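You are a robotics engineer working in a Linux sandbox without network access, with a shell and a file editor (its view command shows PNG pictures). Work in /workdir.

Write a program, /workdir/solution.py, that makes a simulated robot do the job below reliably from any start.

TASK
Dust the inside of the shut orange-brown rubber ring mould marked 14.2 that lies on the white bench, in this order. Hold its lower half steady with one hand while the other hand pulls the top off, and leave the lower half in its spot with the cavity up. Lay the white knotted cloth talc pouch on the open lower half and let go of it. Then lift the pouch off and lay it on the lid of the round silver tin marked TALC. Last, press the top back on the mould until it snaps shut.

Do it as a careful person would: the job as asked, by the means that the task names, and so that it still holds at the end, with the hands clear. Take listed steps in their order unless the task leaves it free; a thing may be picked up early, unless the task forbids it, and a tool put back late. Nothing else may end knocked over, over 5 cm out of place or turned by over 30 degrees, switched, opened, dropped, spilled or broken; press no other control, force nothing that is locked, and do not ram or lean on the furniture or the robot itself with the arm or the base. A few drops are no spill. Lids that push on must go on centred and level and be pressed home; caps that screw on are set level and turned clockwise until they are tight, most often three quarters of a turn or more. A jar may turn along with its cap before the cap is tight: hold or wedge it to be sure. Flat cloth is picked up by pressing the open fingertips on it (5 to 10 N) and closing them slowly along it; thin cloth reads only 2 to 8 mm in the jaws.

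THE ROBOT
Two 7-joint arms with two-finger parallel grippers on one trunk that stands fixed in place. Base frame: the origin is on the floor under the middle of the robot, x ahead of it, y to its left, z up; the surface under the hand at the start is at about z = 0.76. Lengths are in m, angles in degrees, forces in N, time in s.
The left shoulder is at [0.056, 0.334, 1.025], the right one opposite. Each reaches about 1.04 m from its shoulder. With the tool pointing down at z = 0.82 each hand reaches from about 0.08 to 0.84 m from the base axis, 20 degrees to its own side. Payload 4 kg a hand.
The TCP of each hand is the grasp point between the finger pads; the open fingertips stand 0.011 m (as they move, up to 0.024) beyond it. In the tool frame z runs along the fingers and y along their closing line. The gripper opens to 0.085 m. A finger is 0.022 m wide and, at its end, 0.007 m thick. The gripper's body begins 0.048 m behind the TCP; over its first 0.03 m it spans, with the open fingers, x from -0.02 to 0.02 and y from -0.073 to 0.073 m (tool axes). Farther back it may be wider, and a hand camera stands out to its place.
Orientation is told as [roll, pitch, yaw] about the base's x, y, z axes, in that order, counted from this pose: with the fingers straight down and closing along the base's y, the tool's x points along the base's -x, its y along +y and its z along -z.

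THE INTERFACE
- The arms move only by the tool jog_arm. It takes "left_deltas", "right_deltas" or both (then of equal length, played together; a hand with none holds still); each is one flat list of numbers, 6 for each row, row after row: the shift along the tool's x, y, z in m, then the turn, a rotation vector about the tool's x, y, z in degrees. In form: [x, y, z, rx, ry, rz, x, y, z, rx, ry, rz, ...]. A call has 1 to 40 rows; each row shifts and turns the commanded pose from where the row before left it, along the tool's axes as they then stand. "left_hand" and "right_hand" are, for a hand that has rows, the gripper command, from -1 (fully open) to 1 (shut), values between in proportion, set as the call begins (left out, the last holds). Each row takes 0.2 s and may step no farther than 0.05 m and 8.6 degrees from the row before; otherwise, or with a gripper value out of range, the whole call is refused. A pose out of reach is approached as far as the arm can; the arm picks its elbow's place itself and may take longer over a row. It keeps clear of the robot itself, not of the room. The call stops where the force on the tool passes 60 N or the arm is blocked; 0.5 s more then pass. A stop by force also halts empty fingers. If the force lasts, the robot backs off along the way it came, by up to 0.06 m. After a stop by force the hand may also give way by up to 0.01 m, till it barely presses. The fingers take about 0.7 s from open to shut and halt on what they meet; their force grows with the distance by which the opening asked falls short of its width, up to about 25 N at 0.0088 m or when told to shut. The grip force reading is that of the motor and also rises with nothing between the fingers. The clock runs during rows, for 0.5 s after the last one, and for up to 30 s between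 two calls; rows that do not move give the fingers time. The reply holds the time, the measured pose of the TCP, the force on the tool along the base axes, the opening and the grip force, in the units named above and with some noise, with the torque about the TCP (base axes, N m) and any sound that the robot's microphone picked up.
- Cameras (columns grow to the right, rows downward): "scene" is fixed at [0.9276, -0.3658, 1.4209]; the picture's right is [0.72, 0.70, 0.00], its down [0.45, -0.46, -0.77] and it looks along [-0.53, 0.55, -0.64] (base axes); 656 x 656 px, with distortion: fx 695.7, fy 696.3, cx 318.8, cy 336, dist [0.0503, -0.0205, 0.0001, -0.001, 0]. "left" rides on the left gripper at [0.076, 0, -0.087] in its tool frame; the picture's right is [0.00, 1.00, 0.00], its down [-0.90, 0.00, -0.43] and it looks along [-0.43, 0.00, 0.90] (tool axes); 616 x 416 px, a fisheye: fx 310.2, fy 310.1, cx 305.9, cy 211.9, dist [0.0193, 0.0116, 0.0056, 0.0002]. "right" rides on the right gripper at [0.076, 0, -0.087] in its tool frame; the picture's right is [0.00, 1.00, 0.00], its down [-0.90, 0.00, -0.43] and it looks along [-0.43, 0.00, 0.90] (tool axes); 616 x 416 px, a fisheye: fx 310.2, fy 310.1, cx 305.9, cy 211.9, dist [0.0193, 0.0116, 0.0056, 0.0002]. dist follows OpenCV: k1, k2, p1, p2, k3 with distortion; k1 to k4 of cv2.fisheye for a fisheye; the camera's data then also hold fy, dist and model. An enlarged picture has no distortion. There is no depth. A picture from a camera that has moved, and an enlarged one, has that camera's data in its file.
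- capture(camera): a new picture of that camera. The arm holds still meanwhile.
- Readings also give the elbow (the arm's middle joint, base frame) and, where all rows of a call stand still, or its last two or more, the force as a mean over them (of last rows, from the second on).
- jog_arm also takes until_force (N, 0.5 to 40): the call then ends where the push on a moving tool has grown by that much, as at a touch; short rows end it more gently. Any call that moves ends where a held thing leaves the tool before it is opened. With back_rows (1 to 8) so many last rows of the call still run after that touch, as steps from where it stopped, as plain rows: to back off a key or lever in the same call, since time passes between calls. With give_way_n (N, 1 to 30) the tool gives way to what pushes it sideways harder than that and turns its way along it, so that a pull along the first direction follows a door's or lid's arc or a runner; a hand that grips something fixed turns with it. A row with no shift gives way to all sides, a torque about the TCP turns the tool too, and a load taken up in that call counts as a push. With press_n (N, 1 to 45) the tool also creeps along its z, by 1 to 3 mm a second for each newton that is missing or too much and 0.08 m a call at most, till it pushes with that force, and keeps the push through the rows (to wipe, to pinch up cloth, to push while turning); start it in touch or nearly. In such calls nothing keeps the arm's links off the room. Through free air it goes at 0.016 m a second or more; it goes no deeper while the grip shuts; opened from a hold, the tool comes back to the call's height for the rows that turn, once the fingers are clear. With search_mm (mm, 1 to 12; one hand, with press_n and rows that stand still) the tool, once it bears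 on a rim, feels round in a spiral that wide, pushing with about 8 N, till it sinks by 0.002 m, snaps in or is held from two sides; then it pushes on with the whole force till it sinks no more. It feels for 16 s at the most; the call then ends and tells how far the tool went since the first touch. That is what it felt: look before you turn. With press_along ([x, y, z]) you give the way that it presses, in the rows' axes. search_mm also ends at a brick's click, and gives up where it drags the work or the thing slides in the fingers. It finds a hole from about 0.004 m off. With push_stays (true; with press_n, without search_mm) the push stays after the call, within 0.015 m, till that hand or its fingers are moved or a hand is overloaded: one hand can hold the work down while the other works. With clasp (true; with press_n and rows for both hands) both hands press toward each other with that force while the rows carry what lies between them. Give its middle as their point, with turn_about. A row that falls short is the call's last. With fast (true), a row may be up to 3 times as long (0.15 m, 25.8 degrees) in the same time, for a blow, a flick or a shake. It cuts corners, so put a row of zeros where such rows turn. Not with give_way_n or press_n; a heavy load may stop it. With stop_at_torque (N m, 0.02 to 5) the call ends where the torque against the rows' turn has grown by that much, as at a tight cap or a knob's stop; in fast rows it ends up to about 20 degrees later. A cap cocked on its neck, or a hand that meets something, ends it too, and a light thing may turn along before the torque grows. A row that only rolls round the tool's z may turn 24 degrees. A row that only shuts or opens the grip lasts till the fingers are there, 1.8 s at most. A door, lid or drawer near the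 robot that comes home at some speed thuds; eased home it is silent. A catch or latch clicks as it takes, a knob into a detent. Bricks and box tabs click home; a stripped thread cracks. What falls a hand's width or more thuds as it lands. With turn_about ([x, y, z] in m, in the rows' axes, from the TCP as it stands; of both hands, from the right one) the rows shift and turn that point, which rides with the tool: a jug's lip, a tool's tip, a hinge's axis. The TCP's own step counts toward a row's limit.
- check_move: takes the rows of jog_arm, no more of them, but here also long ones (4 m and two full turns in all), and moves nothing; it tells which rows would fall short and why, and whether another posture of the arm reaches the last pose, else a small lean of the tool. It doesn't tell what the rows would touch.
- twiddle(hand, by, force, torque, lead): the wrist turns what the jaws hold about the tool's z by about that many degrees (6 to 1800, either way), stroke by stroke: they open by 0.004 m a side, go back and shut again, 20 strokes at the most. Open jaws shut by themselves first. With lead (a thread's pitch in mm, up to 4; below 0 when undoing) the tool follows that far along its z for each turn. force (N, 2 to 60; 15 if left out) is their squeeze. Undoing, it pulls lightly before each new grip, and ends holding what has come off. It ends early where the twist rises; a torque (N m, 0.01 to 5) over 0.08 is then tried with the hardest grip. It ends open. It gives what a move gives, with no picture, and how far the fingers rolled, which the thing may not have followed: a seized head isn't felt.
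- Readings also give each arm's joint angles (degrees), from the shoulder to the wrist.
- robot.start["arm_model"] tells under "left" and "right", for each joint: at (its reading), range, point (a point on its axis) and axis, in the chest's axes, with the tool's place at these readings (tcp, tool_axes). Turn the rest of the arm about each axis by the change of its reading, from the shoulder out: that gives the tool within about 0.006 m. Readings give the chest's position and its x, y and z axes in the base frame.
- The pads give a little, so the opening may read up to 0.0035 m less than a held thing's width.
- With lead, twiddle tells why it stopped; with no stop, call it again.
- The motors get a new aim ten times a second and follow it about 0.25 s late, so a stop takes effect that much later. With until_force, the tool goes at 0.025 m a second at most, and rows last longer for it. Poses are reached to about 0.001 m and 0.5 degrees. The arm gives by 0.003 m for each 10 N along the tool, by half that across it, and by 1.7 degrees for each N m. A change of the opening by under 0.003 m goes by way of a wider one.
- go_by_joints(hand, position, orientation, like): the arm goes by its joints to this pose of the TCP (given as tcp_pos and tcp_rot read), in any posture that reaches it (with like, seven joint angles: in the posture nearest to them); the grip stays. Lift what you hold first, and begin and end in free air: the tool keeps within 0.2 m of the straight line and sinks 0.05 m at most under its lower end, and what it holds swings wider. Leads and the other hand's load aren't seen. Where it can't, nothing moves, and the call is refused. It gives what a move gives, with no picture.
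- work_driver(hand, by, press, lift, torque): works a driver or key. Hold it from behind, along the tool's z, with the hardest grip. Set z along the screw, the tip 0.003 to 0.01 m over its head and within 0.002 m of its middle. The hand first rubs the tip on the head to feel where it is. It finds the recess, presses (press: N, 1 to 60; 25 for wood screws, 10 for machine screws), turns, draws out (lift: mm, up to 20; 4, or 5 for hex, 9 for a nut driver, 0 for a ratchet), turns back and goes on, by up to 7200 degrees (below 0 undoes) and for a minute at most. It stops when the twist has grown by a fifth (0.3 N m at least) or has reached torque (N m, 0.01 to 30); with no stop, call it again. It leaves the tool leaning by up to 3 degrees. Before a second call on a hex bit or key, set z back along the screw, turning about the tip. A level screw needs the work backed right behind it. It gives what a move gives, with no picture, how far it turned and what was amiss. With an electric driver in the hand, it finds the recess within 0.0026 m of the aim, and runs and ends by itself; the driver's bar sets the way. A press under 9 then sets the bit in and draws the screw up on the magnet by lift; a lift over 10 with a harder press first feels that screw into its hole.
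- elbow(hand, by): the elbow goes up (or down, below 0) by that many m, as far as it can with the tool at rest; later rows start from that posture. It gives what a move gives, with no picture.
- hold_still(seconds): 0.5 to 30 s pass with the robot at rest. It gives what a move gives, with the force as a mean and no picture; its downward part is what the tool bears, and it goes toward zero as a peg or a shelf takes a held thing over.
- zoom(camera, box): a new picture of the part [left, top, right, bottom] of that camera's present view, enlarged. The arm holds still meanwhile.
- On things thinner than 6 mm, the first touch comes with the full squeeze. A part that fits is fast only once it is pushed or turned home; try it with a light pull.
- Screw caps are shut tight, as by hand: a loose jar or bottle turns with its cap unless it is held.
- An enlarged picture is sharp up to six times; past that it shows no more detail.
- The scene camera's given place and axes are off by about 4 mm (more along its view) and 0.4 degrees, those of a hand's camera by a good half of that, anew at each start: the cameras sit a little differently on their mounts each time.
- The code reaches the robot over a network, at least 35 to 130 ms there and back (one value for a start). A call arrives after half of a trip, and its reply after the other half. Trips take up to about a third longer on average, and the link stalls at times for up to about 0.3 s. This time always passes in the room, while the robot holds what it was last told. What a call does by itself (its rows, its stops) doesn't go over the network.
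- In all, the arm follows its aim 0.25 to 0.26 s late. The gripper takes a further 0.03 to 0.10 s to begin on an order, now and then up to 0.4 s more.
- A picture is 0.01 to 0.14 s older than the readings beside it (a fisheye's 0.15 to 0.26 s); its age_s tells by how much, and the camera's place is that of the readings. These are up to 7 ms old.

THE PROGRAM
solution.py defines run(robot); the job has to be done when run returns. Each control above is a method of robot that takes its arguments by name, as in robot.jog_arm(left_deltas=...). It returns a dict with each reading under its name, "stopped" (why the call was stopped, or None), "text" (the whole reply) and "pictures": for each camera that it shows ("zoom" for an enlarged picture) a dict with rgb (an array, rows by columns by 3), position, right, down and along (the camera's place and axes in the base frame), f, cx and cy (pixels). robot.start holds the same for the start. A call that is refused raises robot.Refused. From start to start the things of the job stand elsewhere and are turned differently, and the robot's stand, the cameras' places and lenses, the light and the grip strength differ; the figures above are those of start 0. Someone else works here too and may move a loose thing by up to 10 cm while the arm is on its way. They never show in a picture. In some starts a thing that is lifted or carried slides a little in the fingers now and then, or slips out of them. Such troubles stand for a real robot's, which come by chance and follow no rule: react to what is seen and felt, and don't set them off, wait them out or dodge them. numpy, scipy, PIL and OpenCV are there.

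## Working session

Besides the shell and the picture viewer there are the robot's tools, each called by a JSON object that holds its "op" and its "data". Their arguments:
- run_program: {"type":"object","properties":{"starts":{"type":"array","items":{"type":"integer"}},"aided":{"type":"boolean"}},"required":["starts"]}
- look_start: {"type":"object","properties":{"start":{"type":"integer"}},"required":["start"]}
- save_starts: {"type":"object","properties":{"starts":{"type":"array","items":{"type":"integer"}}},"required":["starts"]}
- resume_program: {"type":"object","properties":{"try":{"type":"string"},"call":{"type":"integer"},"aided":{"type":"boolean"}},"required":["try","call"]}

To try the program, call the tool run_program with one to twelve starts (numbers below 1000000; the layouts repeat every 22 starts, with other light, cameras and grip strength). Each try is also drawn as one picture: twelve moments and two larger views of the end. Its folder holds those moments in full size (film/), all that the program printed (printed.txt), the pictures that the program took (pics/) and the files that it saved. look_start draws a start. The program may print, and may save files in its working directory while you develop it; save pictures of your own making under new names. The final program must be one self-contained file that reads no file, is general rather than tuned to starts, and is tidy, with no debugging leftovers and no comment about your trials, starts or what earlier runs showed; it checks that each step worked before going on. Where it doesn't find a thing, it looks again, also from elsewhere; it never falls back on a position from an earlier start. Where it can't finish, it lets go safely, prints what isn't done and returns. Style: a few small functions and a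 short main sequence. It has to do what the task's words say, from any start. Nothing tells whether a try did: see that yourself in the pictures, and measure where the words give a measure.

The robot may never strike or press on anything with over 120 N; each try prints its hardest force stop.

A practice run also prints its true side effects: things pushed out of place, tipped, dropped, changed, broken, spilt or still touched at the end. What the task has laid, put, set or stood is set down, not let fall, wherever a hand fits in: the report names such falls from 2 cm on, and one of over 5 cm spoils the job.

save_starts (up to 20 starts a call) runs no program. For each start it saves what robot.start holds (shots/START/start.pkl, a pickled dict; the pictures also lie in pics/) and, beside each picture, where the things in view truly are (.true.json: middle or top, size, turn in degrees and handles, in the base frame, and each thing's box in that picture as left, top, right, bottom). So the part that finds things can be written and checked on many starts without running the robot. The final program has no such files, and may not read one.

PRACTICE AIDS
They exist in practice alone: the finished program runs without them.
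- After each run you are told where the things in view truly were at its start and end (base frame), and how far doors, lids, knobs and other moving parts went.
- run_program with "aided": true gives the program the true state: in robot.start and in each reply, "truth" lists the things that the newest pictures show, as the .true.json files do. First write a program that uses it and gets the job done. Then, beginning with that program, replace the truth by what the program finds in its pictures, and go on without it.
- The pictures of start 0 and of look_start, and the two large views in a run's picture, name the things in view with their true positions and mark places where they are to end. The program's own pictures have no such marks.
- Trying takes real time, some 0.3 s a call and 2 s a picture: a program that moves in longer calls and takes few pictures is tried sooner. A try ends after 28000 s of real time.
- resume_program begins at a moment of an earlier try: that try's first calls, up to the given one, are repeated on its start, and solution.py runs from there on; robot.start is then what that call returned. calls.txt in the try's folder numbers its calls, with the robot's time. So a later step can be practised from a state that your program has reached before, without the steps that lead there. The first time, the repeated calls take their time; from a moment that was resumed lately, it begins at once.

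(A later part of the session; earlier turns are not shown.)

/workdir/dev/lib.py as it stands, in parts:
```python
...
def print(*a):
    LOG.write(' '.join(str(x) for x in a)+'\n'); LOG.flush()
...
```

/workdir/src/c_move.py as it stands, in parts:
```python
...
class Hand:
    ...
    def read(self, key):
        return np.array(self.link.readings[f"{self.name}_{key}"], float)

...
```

```bash
cd /workdir && ls -la . src dev runs && cat src/a_head.py src/c_move.py
```

```text
.:
total 48
drwxr-xr-x  9 agent agent  4096 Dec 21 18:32 .
drwxr-xr-x 22 root  root   4096 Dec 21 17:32 ..
drwxr-xr-x  2 agent agent  4096 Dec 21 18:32 dev
drwxr-xr-x  2 agent agent  4096 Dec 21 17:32 pics
drwxr-xr-x 11 agent agent  4096 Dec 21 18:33 runs
drwxr-xr-x 42 agent agent  4096 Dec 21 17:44 shots
-rw-r--r--  1 agent agent 12286 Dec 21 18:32 solution.py
drwxr-xr-x  2 agent agent  4096 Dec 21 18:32 src
drwxr-xr-x  3 agent agent  4096 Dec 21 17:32 start0
drwxr-xr-x  2 agent agent  4096 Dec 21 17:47 view

dev:
total 88
drwxr-xr-x 2 agent agent 4096 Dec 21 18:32 .
drwxr-xr-x 9 agent agent 4096 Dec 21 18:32 ..
-rw-r--r-- 1 agent agent 3741 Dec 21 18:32 collect.py
-rw-r--r-- 1 agent agent  745 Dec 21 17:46 e1.py
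-rw-r--r-- 1 agent agent 1385 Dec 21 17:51 e2.py
-rw-r--r-- 1 agent agent  908 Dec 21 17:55 e3.py
-rw-r--r-- 1 agent agent 1586 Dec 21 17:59 e4.py
-rw-r--r-- 1 agent agent 2930 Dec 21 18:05 e5.py
-rw-r--r-- 1 agent agent 2666 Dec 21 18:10 e6.py
-rwxr-xr-x 1 agent agent  142 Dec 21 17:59 last.sh
-rw-r--r-- 1 agent agent 3577 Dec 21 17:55 lib.py
-rw-r--r-- 1 agent agent  482 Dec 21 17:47 mont.py
-rw-r--r-- 1 agent agent 1130 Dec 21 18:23 panel.py
-rw-r--r-- 1 agent agent 2128 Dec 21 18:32 spy.py
-rw-r--r-- 1 agent agent  682 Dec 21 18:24 t1.py
-rw-r--r-- 1 agent agent  879 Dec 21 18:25 t2.py
-rw-r--r-- 1 agent agent  902 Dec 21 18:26 t3.py
-rw-r--r-- 1 agent agent 1109 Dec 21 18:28 t4.py
-rw-r--r-- 1 agent agent  535 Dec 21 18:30 t5.py
-rw-r--r-- 1 agent agent  650 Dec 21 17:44 tab.py
-rw-r--r-- 1 agent agent 7327 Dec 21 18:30 vis.py

runs:
total 44
drwxr-xr-x 11 agent agent 4096 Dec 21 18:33 .
drwxr-xr-x  9 agent agent 4096 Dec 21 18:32 ..
drwxr-xr-x  4 agent agent 4096 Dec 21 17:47 003_start2
drwxr-xr-x  4 agent agent 4096 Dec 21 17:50 004_start2
drwxr-xr-x  4 agent agent 4096 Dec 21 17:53 005_start2
drwxr-xr-x  4 agent agent 4096 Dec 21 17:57 006_start2
drwxr-xr-x  4 agent agent 4096 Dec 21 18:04 007_start2
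drwxr-xr-x  4 agent agent 4096 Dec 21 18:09 008_start2
drwxr-xr-x  4 agent agent 4096 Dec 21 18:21 009_start2
drwxr-xr-x  4 agent agent 4096 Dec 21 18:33 010_start1
drwxr-xr-x  4 agent agent 4096 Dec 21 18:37 010_start4

src:
total 20
drwxr-xr-x 2 agent agent 4096 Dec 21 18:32 .
drwxr-xr-x 9 agent agent 4096 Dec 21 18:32 ..
-rw-r--r-- 1 agent agent 1372 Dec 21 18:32 a_head.py
-rw-r--r-- 1 agent agent 5045 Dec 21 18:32 c_move.py
"""Dust the ring mould: open it, lay the talc pouch on it, put the pouch on the tin, shut it.

The right hand steadies the lower half while the left pulls the top off and lays it aside.
The left hand carries the pouch, and the right hand presses the top back on.
Lengths are in m and angles in degrees; places are in the base frame.
"""
import re
from collections import namedtuple

import cv2
import numpy as np
from scipy.optimize import least_squares
from scipy.spatial.transform import Rotation

BENCH = 0.76
LENGTH, WIDTH, HALF, BEVEL = 0.068, 0.050, 0.0175, 0.0025  # one half of the mould
POUCH_LENGTH, POUCH_WIDTH, POUCH_HEIGHT = 0.185, 0.052, 0.040
LID_RADIUS, LABEL_RADIUS, TIN_HEIGHT = 0.056, 0.040, 0.023
OPEN, FINGER_WIDTH = 0.085, 0.022
UP = np.array([0.0, 0.0, 1.0])

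Place = namedtuple("Place", "xy yaw")


class Mishap(Exception):
    """A step went wrong in a way that a fresh look and another try may mend."""


def heading(yaw):
    return np.array([np.cos(np.radians(yaw)), np.sin(np.radians(yaw))])


def nearest_turn(yaw, wanted, period=180):
    """The angle nearest to `wanted` that differs from `yaw` by whole periods."""
    return wanted + (yaw - wanted + period / 2) % period - period / 2


def gap(a, b):
    return float(np.linalg.norm(np.subtract(a, b)))


def check(condition, problem):
    if not condition:
        raise Mishap(problem)


# ---------------------------------------------------------------- moving

def tool_axes(pitch, yaw, roll=0.0):
    return Rotation.from_euler("xyz", [roll, pitch, yaw], degrees=True).as_matrix() @ np.diag([-1.0, 1.0, -1.0])


def tip_reach(width):
    """How far the fingertips stand beyond the TCP: they advance on an arc as they shut."""
    return 0.057 * np.sqrt(1 - (width / 0.114 - 0.094) ** 2) - 0.0323


def grip_point(xy, lowest, pitch, yaw, width):
    """The TCP that has the fingertips over `xy` at this opening, their lowest corner at `lowest`."""
    tips = np.append(xy, lowest + FINGER_WIDTH / 2 * abs(np.sin(np.radians(pitch))))
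    return tips - tool_axes(pitch, yaw)[:, 2] * tip_reach(width)


class Link:
    """Passes calls to the robot; keeps the newest readings and what the mould's catch last sounded like."""

    def __init__(self, robot):
        self.robot, self.readings, self.shut = robot, dict(robot.start), True

    def call(self, control, **arguments):
        reply = getattr(self.robot, control)(**arguments)
        self.readings.update(reply)
        for sound in re.findall(r"\b(snap|pop)\b", " ".join(re.findall(r"heard:.*", reply["text"]))):
            self.shut = sound == "snap"
        return reply


class Hand:
    """One arm with its gripper and camera. Its yaw counts on past 180, so the wrist turns the way it can."""

    def __init__(self, link, name):
        self.link, self.name = link, name
        _, self.pitch, self.yaw = self.read("tcp_rot")
        self.camera_shift = np.zeros(3)

    def read(self, key):
        return np.array(self.link.readings[f"{self.name}_{key}"], float)

    @property
    def position(self):
        return self.read("tcp_pos")

    @property
    def axes(self):
        roll, pitch, yaw = self.read("tcp_rot")
        return tool_axes(pitch, yaw, roll)

    @property
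    def width(self):
        return float(self.read("gripper_width"))

    def jog(self, rows, **options):
        """Plays rows; returns why they were stopped, if they were."""
        for first in range(0, len(rows), 40):
            options[f"{self.name}_deltas"] = np.ravel(rows[first:first + 40]).tolist()
            stopped = self.link.call("jog_arm", **options)["stopped"]
            if stopped:
                return stopped

    def move(self, position, pitch=None, yaw=None, step=0.035):
        """Goes in a straight line through free air, `step` to a row."""
        pitch, yaw = (self.pitch if pitch is None else pitch), (self.yaw if yaw is None else yaw)
        shift, axes, rows = position - self.position, self.axes, []
        legs = int(abs(yaw - self.yaw) // 150) + 1
        for leg_pitch, leg_yaw in np.linspace([self.pitch, self.yaw], [pitch, yaw], legs + 1)[1:]:
            turn = Rotation.from_matrix(axes.T @ tool_axes(leg_pitch, leg_yaw)).as_rotvec(degrees=True)
            count = int(max(np.linalg.norm(shift) / legs / step, np.linalg.norm(turn) / 8)) + 1
            for _ in range(count):
                rows.append([*(axes.T @ shift / legs / count), *(turn / count)])
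                axes = axes @ Rotation.from_rotvec(turn / count, degrees=True).as_matrix()
        stopped = self.jog(rows + [[0] * 6])
        _, self.pitch, reached = self.read("tcp_rot")
        self.yaw = nearest_turn(reached, (self.yaw + yaw) / 2, 360)
        check(not stopped, f"the {self.name} hand was {stopped}")
        check(gap(self.position, position) < 0.012, f"the {self.name} hand fell short of its aim")
        self.pitch, self.yaw = pitch, yaw

    def settle(self, position, pitch=None, yaw=None, step=0.02, within=0.0007):
        """Moves, then works off what is left of the error."""
        for _ in range(5):
            self.move(position, pitch, yaw, step)
            if gap(self.position, position) < within:
                break

    def shift(self, by, step=0.02, **options):
        count = int(np.linalg.norm(by) / step) + 1
        return self.jog([[*(self.axes.T @ by / count), 0, 0, 0]] * count, **options)

    def touch_down(self, depth, force=3):
        """Sinks until it meets something; tells whether it did."""
        return bool(self.shift(-depth * UP, 0.002, until_force=force))

    def grip(self, *widths):
        for width in widths:
            self.jog([[0] * 6], **{f"{self.name}_hand": float(np.clip(1 - 2 * width / OPEN, -1, 1))})

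    def holds(self, thinnest, thickest):
        return thinnest < self.width < thickest and self.read("finger_force") > 3

    def rise(self, z):
        if self.position[2] < z - 0.005:
            self.move(np.append(self.position[:2], z))

    def let_go(self):
        """Sets down what it holds, opens and rises."""
        if self.holds(0.003, OPEN):
            self.touch_down(max(self.position[2] - BENCH - 0.015, 0.001))
        self.grip(OPEN)
        self.shift(-0.04 * self.axes[:, 2])
        self.rise(BENCH + 0.13)

    def look(self):
        picture = self.link.call("capture", camera=self.name)["pictures"][self.name]
        return remount(picture, self.camera_shift)
```

```bash
cd /workdir && cat dev/collect.py dev/spy.py dev/last.sh
```

```text
def remount(picture, shift): return picture
def T(k): return np.array(SPY.T[k]['centre'][:2])
def pouch_truth():
    c=np.array(SPY.T['pouch']['corners'])[:,:2]; c-=c.mean(0); v=np.linalg.svd(c)[2][0]
    return T('pouch'), np.degrees(np.arctan2(v[1],v[0]))
def pair(hand,tag):
    Spy.tag=tag; hand.look(); hand.move(hand.position+[*(0.035*heading(hand.yaw+45)),0]); hand.look()
def over(hand,xy,az,tag,back=0.05,z=0.15):
    hand.move(np.append(xy-back*heading(az),BENCH+z),30,180+az); pair(hand,tag)
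def carry(left,support,target,height,az2):
    for k in range(3):
        xy,az=pouch_truth(); az=nearest_turn(az,np.degrees(np.arctan2(xy[1],xy[0])))
        over(left,xy,az,'close')
        if gap(xy,T('pouch'))>0.01: continue
        g=grip_point(xy+0.012*heading(az),BENCH+support+0.004,30,180+az,0.012)
        left.move(g+0.05*UP); left.touch_down(0.05); left.grip(0)
        if not left.holds(0.004,0.05): left.let_go(); continue
        try:
            off=g[:2]-xy; z=g[2]-support+0.04
            left.move(np.append(g[:2],z),step=0.015)
            left.move(np.append(T(target)-np.linalg.norm(off)*heading(az2),z),30,180+az2,step=0.02)
            check(left.holds(0.004,0.05),'lost')
        except Mishap as m:
            dbg('MISHAP',m); left.let_go(); support=0; continue
        left.touch_down(0.04); left.grip(OPEN); left.rise(0.9)
        over(left,T(target),az2,'on_'+target); return
def run(robot):
    link=Link(robot); left,right=Hand(link,'left'),Hand(link,'right')
    link.call('capture',camera='left')
    M=T('low')
    Spy.tag='calib'
    for yaw in (90,0):
        right.move(np.append(M+0.036*heading(yaw),0.865),0,yaw); right.look()
    for k in range(3):
        M=T('low')
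        ph=grip_point(M+[0,-0.025+0.009-0.0055],BENCH+0.001,60,-90,LENGTH)
        pp=grip_point(M+[0,0.002],BENCH+HALF+0.003,-18,270,LENGTH)
        right.move(ph+[0,-0.05,0.05],60,-90); right.look()
        left.move(pp+[0,0.06,0.12],-18,270)
        Spy.tag='hold'
        if gap(M,T('low'))>0.003: continue
        right.move(ph+[0,-0.025,0.005]); right.settle(ph); right.look()
        left.move(pp+[0,0.01,0.04]); left.settle(pp)
        if gap(M,T('low'))<0.003: break
    left.grip(0.071,0.066,0); right.grip(0.071,0.065)
    left.shift(0.012*UP,0.002); left.shift(0.018*UP,0.006); Spy.tag='pulled'; right.look()
    right.grip(OPEN); right.move(ph+[0,-0.04,0.02]); right.move(ph+[0,-0.2,0.15],0,0)
    try:
        left.move(pp+[0,0,0.012]); left.move(pp+[0,-0.11,0.012],step=0.015); left.move(pp+[0,-0.11,-0.012])
    except Mishap as m: dbg('MISHAP',m)
    left.let_go()
    left.move(np.append(M+[-0.08,0.2],0.98),30,180); pair(left,'survey')
    left.move(np.append(M+[0.06,0.14],0.96),30,180); pair(left,'tin')
    carry(left,0,'low',HALF,0)
    carry(left,HALF,'tin',TIN_HEIGHT,-25)
    left.move(np.array([0.45,0.25,1.0]))
    Spy.tag='parts'
    for k in range(3):
        C=T('top'); yaw=SPY.T['top']['yaw']+90
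        right.move(np.append(C+0.036*heading(yaw),0.85),0,yaw); right.look()
        if gap(C,T('top'))>0.003: continue
        g=grip_point(C,BENCH+0.004,0,yaw,WIDTH)
        right.move(g+0.03*UP); right.settle(g); right.grip(0.053,0); Spy.tag='held'; right.look()
        try:
            right.move(g+0.03*UP)
            right.move(np.append(T('low')+[0.07,0],g[2]+0.03),0,0,step=0.015); right.look()
            right.settle(np.append(T('low'),g[2]+0.025),0,SPY.T['low']['yaw']+90); right.look()
        except Mishap as m: dbg('MISHAP',m); right.let_go(); continue
        right.touch_down(0.016); right.jog([[0]*6]*6,press_n=12); right.grip(0.06); right.rise(0.86)
        Spy.tag='end'; right.move(np.append(T('low')+[0.036,0],0.865)); right.look()
        break
    dbg('SHUT',link.shut)


# ======== dev only
import json as _json
_LOG = open('log.txt', 'w')
def dbg(*a):
    _LOG.write(' '.join(str(x) for x in a) + '\n'); _LOG.flush()
_NAMES = {'ring mould': 'low', 'mould top': 'top', 'talc pouch': 'pouch', 'talc tin lid': 'tin'}
class Spy:
    def __init__(s, r):
        s.r = r; s.start = r.start; s.Refused = r.Refused; s.T = {}; s.n = 0; s.last = {}; s.pics = []
        s.note(r.start)
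    def note(s, rep):
        out = ''
        for t in rep.get('truth', []):
            k = _NAMES.get(t['name'])
            if k:
                s.T[k] = t
                v = t['centre'] + [t.get('yaw', 0), t.get('tilt', 0)]
                if k not in s.last or np.abs((np.array(v) - s.last[k]) * [1000, 1000, 1000, 1, 1]).max() > 1.5:
                    s.last[k] = v; out += f' {k}={v}'
        return out
    def __getattr__(s, name):
        def call(**k):
            import sys
            rep = getattr(s.r, name)(**k); s.n += 1
            f = sys._getframe(1); chain = []
            while f: chain.append(f.f_code.co_name); f = f.f_back
            chain = [c for c in chain[1:] if c not in ('jog', 'call', '<listcomp>', '<genexpr>')][:2]
            line = f'{s.n} {"<".join(chain)}'
            for h in ('left', 'right'):
                if h + '_deltas' in k:
                    line += f' t{rep["time"]} {h[0].upper()} {rep[h+"_tcp_pos"]} {rep[h+"_tcp_rot"]} F{rep[h+"_contact_force"]} w{rep[h+"_gripper_width"]} g{rep[h+"_finger_force"]}'
            ex = [l for l in rep['text'].split('\n') if not l.startswith(('time', 'left_', 'right_', 'chest', 'left joints', 'right joints'))] if name == 'jog_arm' or 'heard' in rep['text'] else []
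            ex = ['TOUCH' if 'as much as was asked' in l else l for l in ex]
            dbg(line, ex or '', s.note(rep))
            if name in ('capture', 'zoom'):
                s.pics.append({'n': s.n, 'cam': k['camera'], 'why': chain, 'truth': dict(s.T), 'tag': getattr(Spy, 'tag', '')}); _json.dump(s.pics, open('pics.json', 'w'))
            return rep
        return call
_run = run
def run(robot):
    global SPY
    SPY = Spy(robot)
    _run(SPY)
d=$(ls -d /workdir/runs/* | tail -1); echo $d; sed -e 's/ T \[[^]]*\]//' -e 's/j7 [-0-9.]*//' -e 's/, None//g' $d/log.txt | cut -c1-${1:-200}
```

```bash
cd /workdir && cat dev/vis.py
```

```text
import cv2
import numpy as np
from scipy.optimize import least_squares
from scipy.spatial.transform import Rotation

BENCH = 0.76
LENGTH, WIDTH, HALF = 0.068, 0.050, 0.0175
EDGE = 0.0025

def lens(pic):
    matrix = np.array([[pic["f"], 0, pic["cx"]], [0, pic.get("fy", pic["f"]), pic["cy"]], [0, 0, 1.0]])
    axes = np.array([pic["right"], pic["down"], pic["along"]])
    model = cv2.fisheye if pic.get("model") == "fisheye" else cv2
    return model, matrix, np.array(pic.get("dist", np.zeros(5)), float), axes

def to_pixels(pic, points):
    model, matrix, dist, axes = lens(pic)
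    local = (np.reshape(points, (-1, 3)) - pic["position"]) @ axes.T
    pixels = model.projectPoints(local[:, None], np.zeros(3), np.zeros(3), matrix, dist)[0][:, 0]
    pixels[local[:, 2] < 0.2 * np.linalg.norm(local, axis=1)] = -9
    return pixels

def to_plane(pic, pixels, z):
    model, matrix, dist, axes = lens(pic)
    flat = model.undistortPoints(np.reshape(pixels, (-1, 1, 2)).astype(float), matrix, dist)[:, 0]
    rays = np.column_stack([flat, np.ones(len(flat))]) @ axes
    return pic["position"][:2] + rays[:, :2] * (z - pic["position"][2]) / np.minimum(rays[:, 2:], -1e-3)

def orange(rgb):
    r, g, b = np.moveaxis(cv2.GaussianBlur(rgb.astype(np.float32), (0, 0), 0.7), 2, 0)
    total = r + g + b + 12
    chroma = (r - b) / total
    white = np.median(chroma[total > np.percentile(total, 70)])
    hue = (g - b) / np.maximum(r - b, 1)
    return (chroma > white + 0.10) & (hue > 0.12) & (hue < 0.62) & (total > 60)

def dark(rgb):
    value = cv2.GaussianBlur(rgb.max(2), (0, 0), 1)
    return cv2.morphologyEx((value < 0.27 * np.percentile(value, 75)).astype(np.uint8), cv2.MORPH_OPEN, np.ones((5, 5)))

CORNERS = np.array([[x, y, z] for x in (-1, 1) for y in (-1, 1) for z in (-1, 1)], float)
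ROUND = np.array([v for v in np.ndindex(3, 3, 3) if any(v)], float)
ROUND /= np.linalg.norm(ROUND, axis=1, keepdims=True)

def outline_error(pic, rim, z, middle, turn, height):
    inner = np.array([LENGTH, WIDTH, height]) / 2 - EDGE
    points = (CORNERS[:, None] * (inner + EDGE * ROUND)).reshape(-1, 3) @ turn.T + middle - pic["position"]
    flat = pic["position"][:2] + points[:, :2] * (z - pic["position"][2]) / points[:, 2:]
    hull = flat[cv2.convexHull(flat.astype(np.float32), returnPoints=False)[:, 0]]
    side = np.roll(hull, -1, 0) - hull
    normal = side[:, ::-1] * [1, -1] / np.linalg.norm(side, axis=1, keepdims=True)
    return (rim @ normal.T - (hull * normal).sum(1)).max(1)

def orange_rims(pic):
    mask = cv2.morphologyEx(orange(pic["rgb"]).astype(np.uint8), cv2.MORPH_OPEN, np.ones((3, 3)))
    hidden = cv2.dilate(dark(pic["rgb"]) & (1 - mask), np.ones((7, 7)))
    hidden[:2], hidden[-2:], hidden[:, :2], hidden[:, -2:] = 1, 1, 1, 1
    fine = cv2.resize(mask, None, fx=3, fy=3, interpolation=cv2.INTER_NEAREST)
    for contour in cv2.findContours(fine, cv2.RETR_EXTERNAL, cv2.CHAIN_APPROX_NONE)[0]:
        if cv2.contourArea(contour) > 9 * 150:
            pixels = (contour[::3, 0] - 1) / 3
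            column, row = np.rint(pixels).astype(int).T
            yield pixels[hidden[row, column] == 0]

def fit_block(pic, pixels, height, freez=False):
    z = BENCH + height
    rim = to_plane(pic, pixels, z)
    if len(rim) < 30 or np.ptp(rim, axis=0).max() > 0.16: return None
    start = to_plane(pic, pixels, z - height / 2)
    start = (start.min(0) + start.max(0)) / 2
    def error(q):
        return 1000 * outline_error(pic, rim, z, [q[0] / 1000, q[1] / 1000, z - height / 2 + (q[3] / 1000 if freez else 0)], Rotation.from_euler("z", q[2], degrees=True).as_matrix(), height)
    best = min((least_squares(error, [*(1000 * start), yaw] + [0] * freez, loss="soft_l1", f_scale=0.5, max_nfev=25) for yaw in (0, 60, 120)), key=lambda r: r.cost)
    return best.x, np.abs(best.fun).mean()

def top_view(pic, middle, half, z, cell):
    steps = np.arange(-half, half + cell / 2, cell)
    x, y = np.meshgrid(middle[0] + steps, middle[1] + steps, indexing="ij")
    pixels = to_pixels(pic, np.dstack([x, y, np.full_like(x, z)])).reshape(*x.shape, 2).astype(np.float32)
    return cv2.remap(pic["rgb"], pixels, None, cv2.INTER_LINEAR), np.dstack([x, y])

POUCH_LENGTH, POUCH_WIDTH = 0.185, 0.052
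TIN_RADIUS, TIN_TOP = 0.056, 0.023

def log_grey(rgb):
    return np.log(rgb.astype(np.float32).mean(2) + 10)

def blur(image, sigma):
    return cv2.GaussianBlur(image, (0, 0), sigma)

def bar_distance(x, y, heading):
    c, s = np.cos(np.radians(heading)), np.sin(np.radians(heading))
    along = np.maximum(np.abs(x * c + y * s) - (POUCH_LENGTH - POUCH_WIDTH) / 2, 0)
    return np.hypot(along, y * c - x * s) - POUCH_WIDTH / 2

def folds(rgb):
    grey = log_grey(rgb)
    relief = blur(np.clip(np.abs(blur(grey, 1.2) - blur(grey, 2.2)) / 0.006 - 0.5, 0, 1), 1.5)
    colour = blur(rgb.astype(np.float32), 1.5) + 10
    colour /= colour.sum(2, keepdims=True)
    lit = grey > np.percentile(grey, 85) - 1.25
    tint = np.abs(colour - np.median(colour[lit], axis=0)).sum(2)
    other = cv2.morphologyEx(np.uint8(~lit | (tint > 0.09)), cv2.MORPH_OPEN, np.ones((3, 3)))
    other = cv2.dilate(other, np.ones((11, 11))) > 0
    return np.where(other, 0, np.minimum(relief / 0.6, 1)).astype(np.float32), other

def find_pouch(pic, near, half, support=BENCH, dbg=None):
    rgb, grid = top_view(pic, near, half, support + 0.022, 0.001)
    cloth, other = folds(rgb)
    small, spots = blur(cloth, 1.5)[::3, ::3], grid[::3, ::3]
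    x, y = np.mgrid[-40:41, -40:41] * 0.003
    best = (-1,)
    for heading in range(0, 180, 6):
        gap = bar_distance(x, y, heading)
        inside, around = gap < 0, (gap > 0.008) & (gap < 0.025)
        score = cv2.filter2D(small, -1, inside / inside.sum() - around / around.sum(), borderType=cv2.BORDER_CONSTANT)
        best = max(best, (score.max(), heading, tuple(spots.reshape(-1, 2)[score.argmax()])))
    score, heading, middle = best
    m0 = middle
    for _ in range(3):
        offsets = grid - middle
        weight = cloth * (bar_distance(offsets[..., 0], offsets[..., 1], heading) < 0.015) + 1e-9
        middle = np.average(grid.reshape(-1, 2), 0, weight.ravel())
        spread = np.cov(grid.reshape(-1, 2).T, aweights=weight.ravel())
        heading = np.degrees(np.arctan2(2 * spread[0, 1], spread[0, 0] - spread[1, 1])) / 2
    if dbg is not None: dbg.update(rgb=rgb, cloth=cloth, grid=grid, m0=np.array(m0))
    return middle, heading, score

def find_tin(pic, near, half, dbg=None, radii=(0.056, 0.040)):
    cell = 0.0015
    rgb, grid = top_view(pic, near, half, BENCH + TIN_TOP, cell)
    field = 0
    for plane in cv2.split(np.log(blur(rgb.astype(np.float32), 1) + 10)):
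        dx, dy = np.gradient(plane)
        field = field + (dx + 1j * dy) ** 2
    field /= np.abs(field) + 3 * 0.008 ** 2
    x, y = np.mgrid[-42:43, -42:43] * cell
    scores = []
    for radius in radii:
        ring = np.exp(-((np.hypot(x, y) - radius) / 0.002) ** 2)
        ring = ring / ring.sum() * np.exp(2j * np.arctan2(y, x))
        scores.append(sum(cv2.filter2D(part(field), -1, part(ring), borderType=cv2.BORDER_CONSTANT) for part in (np.real, np.imag)))
    score = np.minimum(*scores) + sum(scores) / 2
    if dbg is not None: dbg.update(rgb=rgb, score=score, grid=grid, scores=scores)
    return grid.reshape(-1, 2)[score.argmax()], score.max() / 2
```

```bash
cd /workdir && cat runs/010_start1/log.txt | cut -c1-400; cat runs/010_start1/printed.txt | tail -5; ls runs/010_start4/pics | head -80; python3 -c "
import pickle
s=pickle.load(open('shots/0/start.pkl','rb'))
for h in ('left','right'):
    print(h); 
    m=s['arm_model'][h]
    print(m if not isinstance(m,dict) else {k:v for k,v in m.items()})
print(s['text'])
"
```

```text
1 run<run  
2 move<run t3.2 R [0.5379, -0.1287, 0.9098] [0.1, 0.0, 71.4] F[0.1, -0.6, -0.1] w0.085 g0.1 ['right hand out of reach, approached as far as the arm can: row 10 (row 10: joint 6, 7 at its end (1 is at the shoulder); short by 0.01 m and 3.0 degrees)'] 
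    check(gap(self.position, position) < 0.012, f"the {self.name} hand fell short of its aim")
    ~~~~~^^^^^^^^^^^^^^^^^^^^^^^^^^^^^^^^^^^^^^^^^^^^^^^^^^^^^^^^^^^^^^^^^^^^^^^^^^^^^^^^^^^^^
  File "solution.py", line 44, in check
    raise Mishap(problem)
<run_path>.Mishap: the right hand fell short of its aim
000_left.json
000_left.png
000_right.json
000_right.png
000_scene.json
000_scene.png
001_left.json
001_left.png
003_right.json
003_right.png
006_right.json
006_right.png
008_right.json
008_right.png
018_right.json
018_right.png
032_right.json
032_right.png
047_left.json
047_left.png
049_left.json
049_left.png
052_left.json
052_left.png
054_left.json
054_left.png
056_left.json
056_left.png
058_left.json
058_left.png
072_left.json
072_left.png
074_left.json
074_left.png
076_left.json
076_left.png
078_left.json
078_left.png
092_left.json
092_left.png
094_left.json
094_left.png
098_right.json
098_right.png
105_right.json
105_right.png
108_right.json
108_right.png
111_right.json
111_right.png
119_right.json
119_right.png
left
{'at': [-41.94, 30.77, -73.3, 93.79, 30.03, 78.24, 144.48], 'range': [[-175.0, 175.0], [-126.0, 126.0], [-175.0, 175.0], [2.0, 145.0], [-175.0, 175.0], [-117.0, 117.0], [-175.0, 175.0]], 'point': [[0.06, 0.33, -0.1284], [0.0564, 0.334, 0.0], [0.1322, 0.4107, 0.1808], [0.2096, 0.4777, 0.3647], [0.373, 0.3543, 0.3254], [0.4573, 0.2939, 0.3038], [0.4572, 0.2937, 0.1363]], 'axis': [[0.0, 0.0, -1.0], [-0.6683, 0.7439, 0.0], [0.3805, 0.3419, 0.8593], [0.4202, 0.7638, -0.49], [0.7968, -0.5689, -0.2035], [0.5811, 0.8139, 0.0], [0.0002, -0.0001, -1.0]], 'slides': [False, False, False, False, False, False, False], 'tcp': [0.4573, 0.2937, -0.0057], 'tool_axes': [[-1.0, 0.0001, -0.0002], [0.0001, 1.0, -0.0001], [0.0002, -0.0001, -1.0]]}
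right
{'at': [13.28, 24.08, -28.25, 80.37, 11.37, 78.36, 138.26], 'range': [[-175.0, 175.0], [-126.0, 126.0], [-175.0, 175.0], [2.0, 145.0], [-175.0, 175.0], [-117.0, 117.0], [-175.0, 175.0]], 'point': [[0.06, -0.33, -0.1284], [0.0612, -0.3352, 0.0], [0.1463, -0.3217, 0.1921], [0.2258, -0.2972, 0.3854], [0.3742, -0.1564, 0.3446], [0.4515, -0.0872, 0.3232], [0.4514, -0.0871, 0.1557]], 'axis': [[0.0, 0.0, 1.0], [-0.2297, 0.9733, 0.0], [-0.3971, -0.0937, -0.913], [-0.6229, 0.7581, 0.1931], [-0.7309, -0.652, 0.2017], [-0.6656, 0.7463, 0.0], [0.0, 0.0, 1.0]], 'slides': [False, False, False, False, False, False, False], 'tcp': [0.4514, -0.0871, 0.0137], 'tool_axes': [[-1.0, 0.0002, 0.0], [0.0002, 1.0, 0.0], [0.0, 0.0, -1.0]]}
time: 0.0
left_tcp_pos: [0.4573, 0.2938, 1.0191]
left_tcp_rot: [0.0, 0.0, 0.0]
left_contact_force: [0.0, 0.4, 0.4]
left_torque: [0.01, -0.02, 0.02]
left_gripper_width: 0.0853
left_finger_force: 0.1
left_joint angles: [-41.9, 30.8, -73.3, 93.8, 30.0, 78.2, 144.5]
left_elbow: [0.2086, 0.4786, 1.3873]
right_tcp_pos: [0.4514, -0.0871, 1.0384]
right_tcp_rot: [0.0, 0.0, 0.0]
right_contact_force: [0.5, -0.7, 0.4]
right_torque: [-0.05, 0.01, -0.03]
right_gripper_width: 0.0851
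right_finger_force: 0.1
right_joint angles: [13.3, 24.1, -28.2, 80.4, 11.4, 78.4, 138.3]
right_elbow: [0.2267, -0.2978, 1.4107]
chest position: [0.0001, -0.0, 1.0248]
chest axes: [[1.0, -0.0002, 0.0], [0.0002, 1.0, 0.0], [0.0, 0.0, 1.0]]
```

```bash
cd /workdir && dev/last.sh 210
```

```text
/workdir/runs/010_start4
1 run<run  
2 move<run t3.3 R [0.4681, -0.0692, 0.8706] [0.5, -0.2, 87.6] F[0.5, 0.5, -0.3] w0.0849 g0.1 ['right hand out of reach, approached as far as the arm can: row 12 (row 12: joint 6, 7 at its end (1 is at the shoul
3 look<run  
4 move<run t6.3 R [0.5071, -0.1003, 0.8641] [-0.2, -0.2, -0.1] F[0.4, 0.5, 0.4] w0.0849 g0.0  
5 look<run  
6 move<run t10.0 R [0.4704, -0.1865, 0.8299] [0.0, 59.9, -89.9] F[0.3, 0.9, -0.1] w0.0849 g0.1  
7 look<run  
8 move<run t17.6 L [0.4708, -0.0319, 0.9207] [0.0, -18.0, -89.7] F[0.2, 0.6, -0.1] w0.0851 g0.1  
9 move<run t18.7 R [0.4707, -0.1615, 0.7843] [0.0, 60.2, -90.1] F[0.1, 0.2, 0.3] w0.0849 g0.1  
10 move<settle t19.9 R [0.4691, -0.1356, 0.7781] [0.1, 60.1, -90.0] F[0.7, 0.8, 0.2] w0.0849 g0.1  
11 move<settle t20.8 R [0.469, -0.1364, 0.7791] [0.0, 60.2, -90.1] F[0.2, 0.1, 1.4] w0.0849 g0.1  
12 move<settle t21.8 R [0.4711, -0.1356, 0.7795] [-0.1, 59.6, -89.7] F[0.0, 0.1, -0.7] w0.0849 g0.1  
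13 move<settle t22.8 R [0.4693, -0.1363, 0.779] [0.1, 60.1, -90.0] F[-0.1, 0.1, -0.2] w0.0849 g0.1  
14 move<settle t23.7 R [0.4705, -0.1366, 0.779] [0.1, 60.1, -90.0] F[0.6, -0.6, 0.0] w0.0849 g0.1  
15 look<run  
16 move<run t25.2 L [0.4689, -0.0851, 0.8392] [0.0, -18.0, -90.3] F[-0.3, -0.6, 0.0] w0.0851 g0.1  
17 move<settle t26.4 L [0.4699, -0.0918, 0.801] [0.0, -18.0, -89.8] F[1.0, -0.6, 0.6] w0.0851 g0.1  
18 move<settle t27.3 L [0.4707, -0.0927, 0.8] [0.0, -18.0, -89.8] F[-0.8, 0.0, 0.6] w0.0851 g0.0  
19 move<settle t28.3 L [0.4696, -0.0927, 0.7999] [0.0, -18.0, -90.3] F[0.2, 0.3, 0.4] w0.0851 g0.1  
20 grip<run t29.3 L [0.4696, -0.0927, 0.8] [0.0, -18.0, -90.3] F[-0.1, 0.0, -1.0] w0.0711 g0.1  
21 grip<run t30.0 L [0.4699, -0.0926, 0.8001] [0.1, -18.0, -90.3] F[1.6, -0.1, 0.5] w0.0678 g3.1  
22 grip<run t31.5 L [0.4699, -0.0926, 0.8002] [0.1, -18.0, -90.3] F[-0.2, 0.2, 0.6] w0.0678 g22.7  
23 grip<run t32.4 R [0.4705, -0.1367, 0.779] [0.1, 60.1, -90.0] F[-0.4, 0.3, 0.7] w0.0711 g0.0  
24 grip<run t33.4 R [0.4707, -0.1367, 0.7791] [0.1, 60.1, -90.0] F[-1.7, -0.3, -0.8] w0.068 g9.3  
25 shift<run t35.4 L [0.4699, -0.0917, 0.8062] [0.2, -17.5, -90.2] F[3.3, -1.3, -7.4] w0.0678 g23.2 ['heard: pop']  low=[0.47, -0.1, 0.772, -90.0, 3] top=[0.47, -0.099, 0.792, -90.0, 2]
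26 shift<run t36.5 L [0.4698, -0.092, 0.829] [0.1, -18.0, -90.4] F[-0.5, 0.5, -0.3] w0.0678 g22.8   low=[0.471, -0.1, 0.77, -90.0, 0] top=[0.47, -0.1, 0.814, -90.0, 2]
27 look<run  
28 grip<run t37.5 R [0.4709, -0.137, 0.7789] [-0.2, 60.2, -90.3] F[0.3, 0.0, 0.2] w0.0851 g0.0  
29 move<run t38.7 R [0.4711, -0.1753, 0.7992] [0.5, 59.8, -89.6] F[0.8, -0.2, 0.1] w0.0851 g0.1  
30 move<run t42.2 R [0.4694, -0.3373, 0.9299] [0.1, 0.3, 0.0] F[0.3, -1.2, -0.2] w0.0851 g0.0  
31 move<run t43.2 L [0.4706, -0.0928, 0.8127] [-0.3, -17.9, -89.7] F[0.6, 0.6, -0.2] w0.0678 g22.3   top=[0.47, -0.1, 0.798, -90.0, 3]
32 move<run t45.5 L [0.4682, -0.2027, 0.8113] [0.2, -18.0, -90.4] F[0.0, -0.1, -0.2] w0.0678 g22.8   top=[0.468, -0.21, 0.797, -90.0, 3]
33 move<run t46.5 L [0.4712, -0.2031, 0.7885] [0.3, -18.0, -89.9] F[-0.2, 0.2, -0.6] w0.0678 g23.4   top=[0.471, -0.211, 0.774, -90.0, 2]
34 shift<touch_down t47.9 L [0.4712, -0.2033, 0.7842] [0.2, -18.0, -89.9] F[0.1, 0.0, -0.4] w0.0678 g23.3 ['TOUCH']  top=[0.471, -0.211, 0.77, -90.0, 2]
35 grip<let_go t48.9 L [0.4712, -0.2032, 0.7842] [0.2, -18.0, -89.9] F[-0.5, 0.4, 0.0] w0.0852 g0.1   top=[0.471, -0.211, 0.769, -90.0, 0]
36 shift<let_go t50.0 L [0.4711, -0.1902, 0.8224] [0.2, -18.0, -89.9] F[-0.3, -0.4, -0.2] w0.0852 g0.1  
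37 move<rise t51.2 L [0.4714, -0.1896, 0.8899] [0.2, -18.0, -89.9] F[0.2, -0.2, 0.1] w0.0852 g0.2  
38 move<run t54.6 L [0.3917, 0.1, 0.9806] [0.3, 29.6, -179.8] F[0.2, -0.4, 0.4] w0.0852 g0.1  
39 look<pair  
40 move<pair t55.6 L [0.3655, 0.0751, 0.9795] [-0.3, 30.2, 179.5] F[-0.6, -0.1, -0.6] w0.0852 g0.2  
41 look<pair  
42 move<run t57.4 L [0.5323, 0.0399, 0.9603] [0.1, 29.9, -179.7] F[-0.6, 0.4, -0.1] w0.0852 g0.0  
43 look<pair  
44 move<pair t58.4 L [0.5068, 0.0157, 0.9609] [0.1, 30.0, 179.9] F[0.2, 0.3, 0.0] w0.0852 g0.2  
45 look<pair  
46 move<over t60.0 L [0.3991, 0.0377, 0.9095] [-0.2, 30.0, 161.7] F[0.5, 0.3, -1.1] w0.0852 g0.1  
47 look<pair  
48 move<pair t61.0 L [0.3699, 0.0211, 0.9104] [-0.1, 29.9, 161.7] F[-0.6, -0.6, -0.4] w0.0852 g0.1  
49 look<pair  
50 move<carry t62.7 L [0.4491, 0.022, 0.8386] [-0.1, 29.8, 161.7] F[0.1, 0.3, 0.4] w0.0852 g0.0  
51 shift<touch_down t68.4 L [0.4473, 0.021, 0.7884] [-0.1, 29.9, 161.7] F[-0.7, 0.9, 0.9] w0.0852 g0.0  
52 grip<carry t70.5 L [0.4481, 0.0206, 0.7899] [0.0, 30.0, 161.8] F[0.0, -0.5, 5.0] w0.0158 g24.1   pouch=[0.451, 0.019, 0.778, 0, 0]
53 move<carry t71.9 L [0.4486, 0.0219, 0.8293] [0.0, 30.0, 161.8] F[-0.7, -0.6, -0.9] w0.0157 g22.3   pouch=[0.451, 0.019, 0.811, 0, 0]
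54 move<carry t74.1 L [0.4682, -0.1004, 0.8306] [0.3, 29.9, 180.0] F[-0.2, 0.6, -1.7] w0.0157 g22.5   pouch=[0.472, -0.103, 0.811, 0, 0]
55 shift<touch_down t77.2 L [0.4709, -0.1004, 0.8112] [0.3, 29.9, 179.9] F[0.0, 0.1, 1.8] w0.0157 g22.4 ['TOUCH']  pouch=[0.475, -0.102, 0.793, 0, 0]
56 grip<carry t78.6 L [0.4707, -0.1003, 0.8108] [0.3, 29.9, 179.9] F[-0.6, 0.1, 0.8] w0.0852 g0.0  
57 move<rise t79.9 L [0.4716, -0.0998, 0.9] [-0.2, 30.2, -179.9] F[0.5, 0.1, -1.4] w0.0852 g0.1  
58 move<over t81.1 L [0.4193, -0.101, 0.9095] [-0.1, 29.9, 179.9] F[0.3, 0.7, -0.1] w0.0852 g0.1  
59 look<pair  
60 move<pair t82.1 L [0.3958, -0.1265, 0.9098] [0.0, 29.8, 180.0] F[-0.1, -0.3, -0.1] w0.0852 g0.1  
61 look<pair  
62 move<over t83.3 L [0.425, -0.104, 0.9113] [0.1, 30.2, -176.6] F[-0.2, 0.5, -1.0] w0.0852 g0.1  
63 look<pair  
64 move<pair t84.5 L [0.4011, -0.1297, 0.9111] [0.0, 29.8, -176.1] F[0.9, 0.3, -0.1] w0.0852 g0.1  
65 look<pair  
66 move<carry t86.0 L [0.4768, -0.1017, 0.8585] [0.0, 30.2, -176.7] F[0.9, -0.5, -0.8] w0.0852 g0.1  
67 shift<touch_down t91.7 L [0.4751, -0.1012, 0.8069] [0.0, 30.3, -176.7] F[-0.1, 0.4, 0.8] w0.0852 g0.1  
68 grip<carry t93.7 L [0.4753, -0.1018, 0.8085] [0.2, 30.3, -176.8] F[-0.2, 0.1, 4.3] w0.0178 g21.7  
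69 move<carry t94.8 L [0.4734, -0.1003, 0.8285] [0.0, 29.9, -176.5] F[-0.4, 0.3, 0.2] w0.0168 g20.4   pouch=[0.475, -0.102, 0.81, 0, 0]
70 move<carry t98.7 L [0.6973, 0.1012, 0.8322] [-0.1, 30.0, 154.9] F[0.1, -0.7, 0.3] w0.0168 g20.4   pouch=[0.698, 0.098, 0.812, 0, 0]
71 shift<touch_down t101.4 L [0.6954, 0.1009, 0.8172] [-0.1, 30.0, 154.9] F[-0.4, 0.7, 0.0] w0.0168 g21.0 ['TOUCH']  pouch=[0.696, 0.098, 0.801, 0, 0]
72 grip<carry t102.8 L [0.695, 0.1011, 0.8167] [-0.1, 30.0, 154.9] F[-0.4, 0.1, -0.1] w0.0853 g0.0  
73 move<rise t104.1 L [0.695, 0.1006, 0.9008] [-0.1, 30.0, 154.9] F[0.0, 0.0, -0.8] w0.0853 g0.2  
74 move<over t105.3 L [0.6504, 0.1209, 0.9083] [-0.1, 30.0, 154.9] F[-0.3, -0.3, 0.6] w0.0853 g0.2  
75 look<pair  
76 move<pair t106.5 L [0.6172, 0.1087, 0.9091] [-0.1, 30.0, 154.9] F[-0.7, -0.4, 1.3] w0.0853 g0.1  
77 look<pair  
78 move<run t109.2 L [0.451, 0.2507, 0.999] [0.3, 29.9, 155.2] F[-0.3, -0.8, 0.9] w0.0853 g0.0  
79 move<run t111.0 R [0.5079, -0.2105, 0.851] [-0.1, 0.1, -0.1] F[-1.2, 0.8, 0.7] w0.0851 g0.0  
80 look<run  
81 move<run t112.2 R [0.47, -0.2126, 0.8159] [-0.1, 0.1, -0.1] F[-1.2, -0.2, -0.7] w0.0851 g0.0  
82 move<settle t113.4 R [0.4717, -0.2111, 0.7836] [0.4, 0.0, 0.4] F[-0.2, -0.4, 0.9] w0.0851 g0.2  
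83 move<settle t114.3 R [0.4707, -0.2108, 0.7857] [-0.2, -0.4, -0.1] F[1.0, 0.8, 0.0] w0.0851 g0.1  
84 grip<run t115.5 R [0.4707, -0.2108, 0.7857] [-0.2, -0.4, -0.1] F[0.2, 0.2, 0.2] w0.0528 g0.2  
85 grip<run t117.0 R [0.4708, -0.2107, 0.786] [-0.1, -0.4, -0.1] F[0.0, 0.3, -0.1] w0.0502 g23.1  
86 look<run  
87 move<run t118.0 R [0.4714, -0.2107, 0.8155] [0.0, 0.1, -0.1] F[-0.4, -0.1, -1.7] w0.0502 g23.7   top=[0.472, -0.211, 0.798, -90.0, 0]
88 move<run t120.5 R [0.5396, -0.0981, 0.8151] [0.0, 0.1, -0.1] F[0.2, 0.7, -0.9] w0.0502 g23.9   top=[0.54, -0.098, 0.798, -90.0, 0]
89 look<run  
90 move<settle t122.2 R [0.4715, -0.1026, 0.8088] [0.0, 0.1, -0.1] F[0.5, -0.4, -1.4] w0.0502 g24.2   top=[0.472, -0.103, 0.792, -90.0, 1]
91 move<settle t123.1 R [0.4708, -0.0997, 0.8106] [0.0, 0.1, 0.4] F[-0.1, -1.0, -0.9] w0.0502 g23.9   top=[0.472, -0.1, 0.793, -89.0, 0]
92 look<run  
93 shift<touch_down t124.8 R [0.4705, -0.0987, 0.8047] [0.0, 0.0, 0.4] F[-0.9, -0.8, 0.0] w0.0502 g23.7 ['TOUCH']  top=[0.471, -0.099, 0.788, -89.0, 0]
94 run<run t126.5 R [0.4708, -0.0985, 0.8035] [0.0, -0.2, 0.4] F[-1.6, -0.7, 9.5] w0.0502 g23.9 ['heard: snap']  low=[0.472, -0.098, 0.77, -90.0, 0] top=[0.472, -0.098, 0.786, -89.0, 0]
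95 grip<run t127.9 R [0.4707, -0.0985, 0.8035] [0.0, -0.2, 0.4] F[0.9, -0.1, 0.3] w0.0606 g0.1  
96 move<rise t129.1 R [0.4707, -0.0981, 0.8549] [0.0, -0.2, -0.1] F[-0.5, -0.4, -0.4] w0.0601 g0.1  
97 move<run t130.2 R [0.5087, -0.0988, 0.8632] [0.0, 0.4, -0.1] F[0.1, 0.4, -0.1] w0.0601 g0.1  
98 look<run  
SHUT True
```

```bash
cd /workdir && sed -i 's/for yaw in (90,0):/for yaw in (0,-180):/' dev/collect.py && cat src/a_head.py src/c_move.py dev/collect.py dev/spy.py > solution.py && python3 -c "import ast;ast.parse(open('solution.py').read())"
```

```text
(no output)
```

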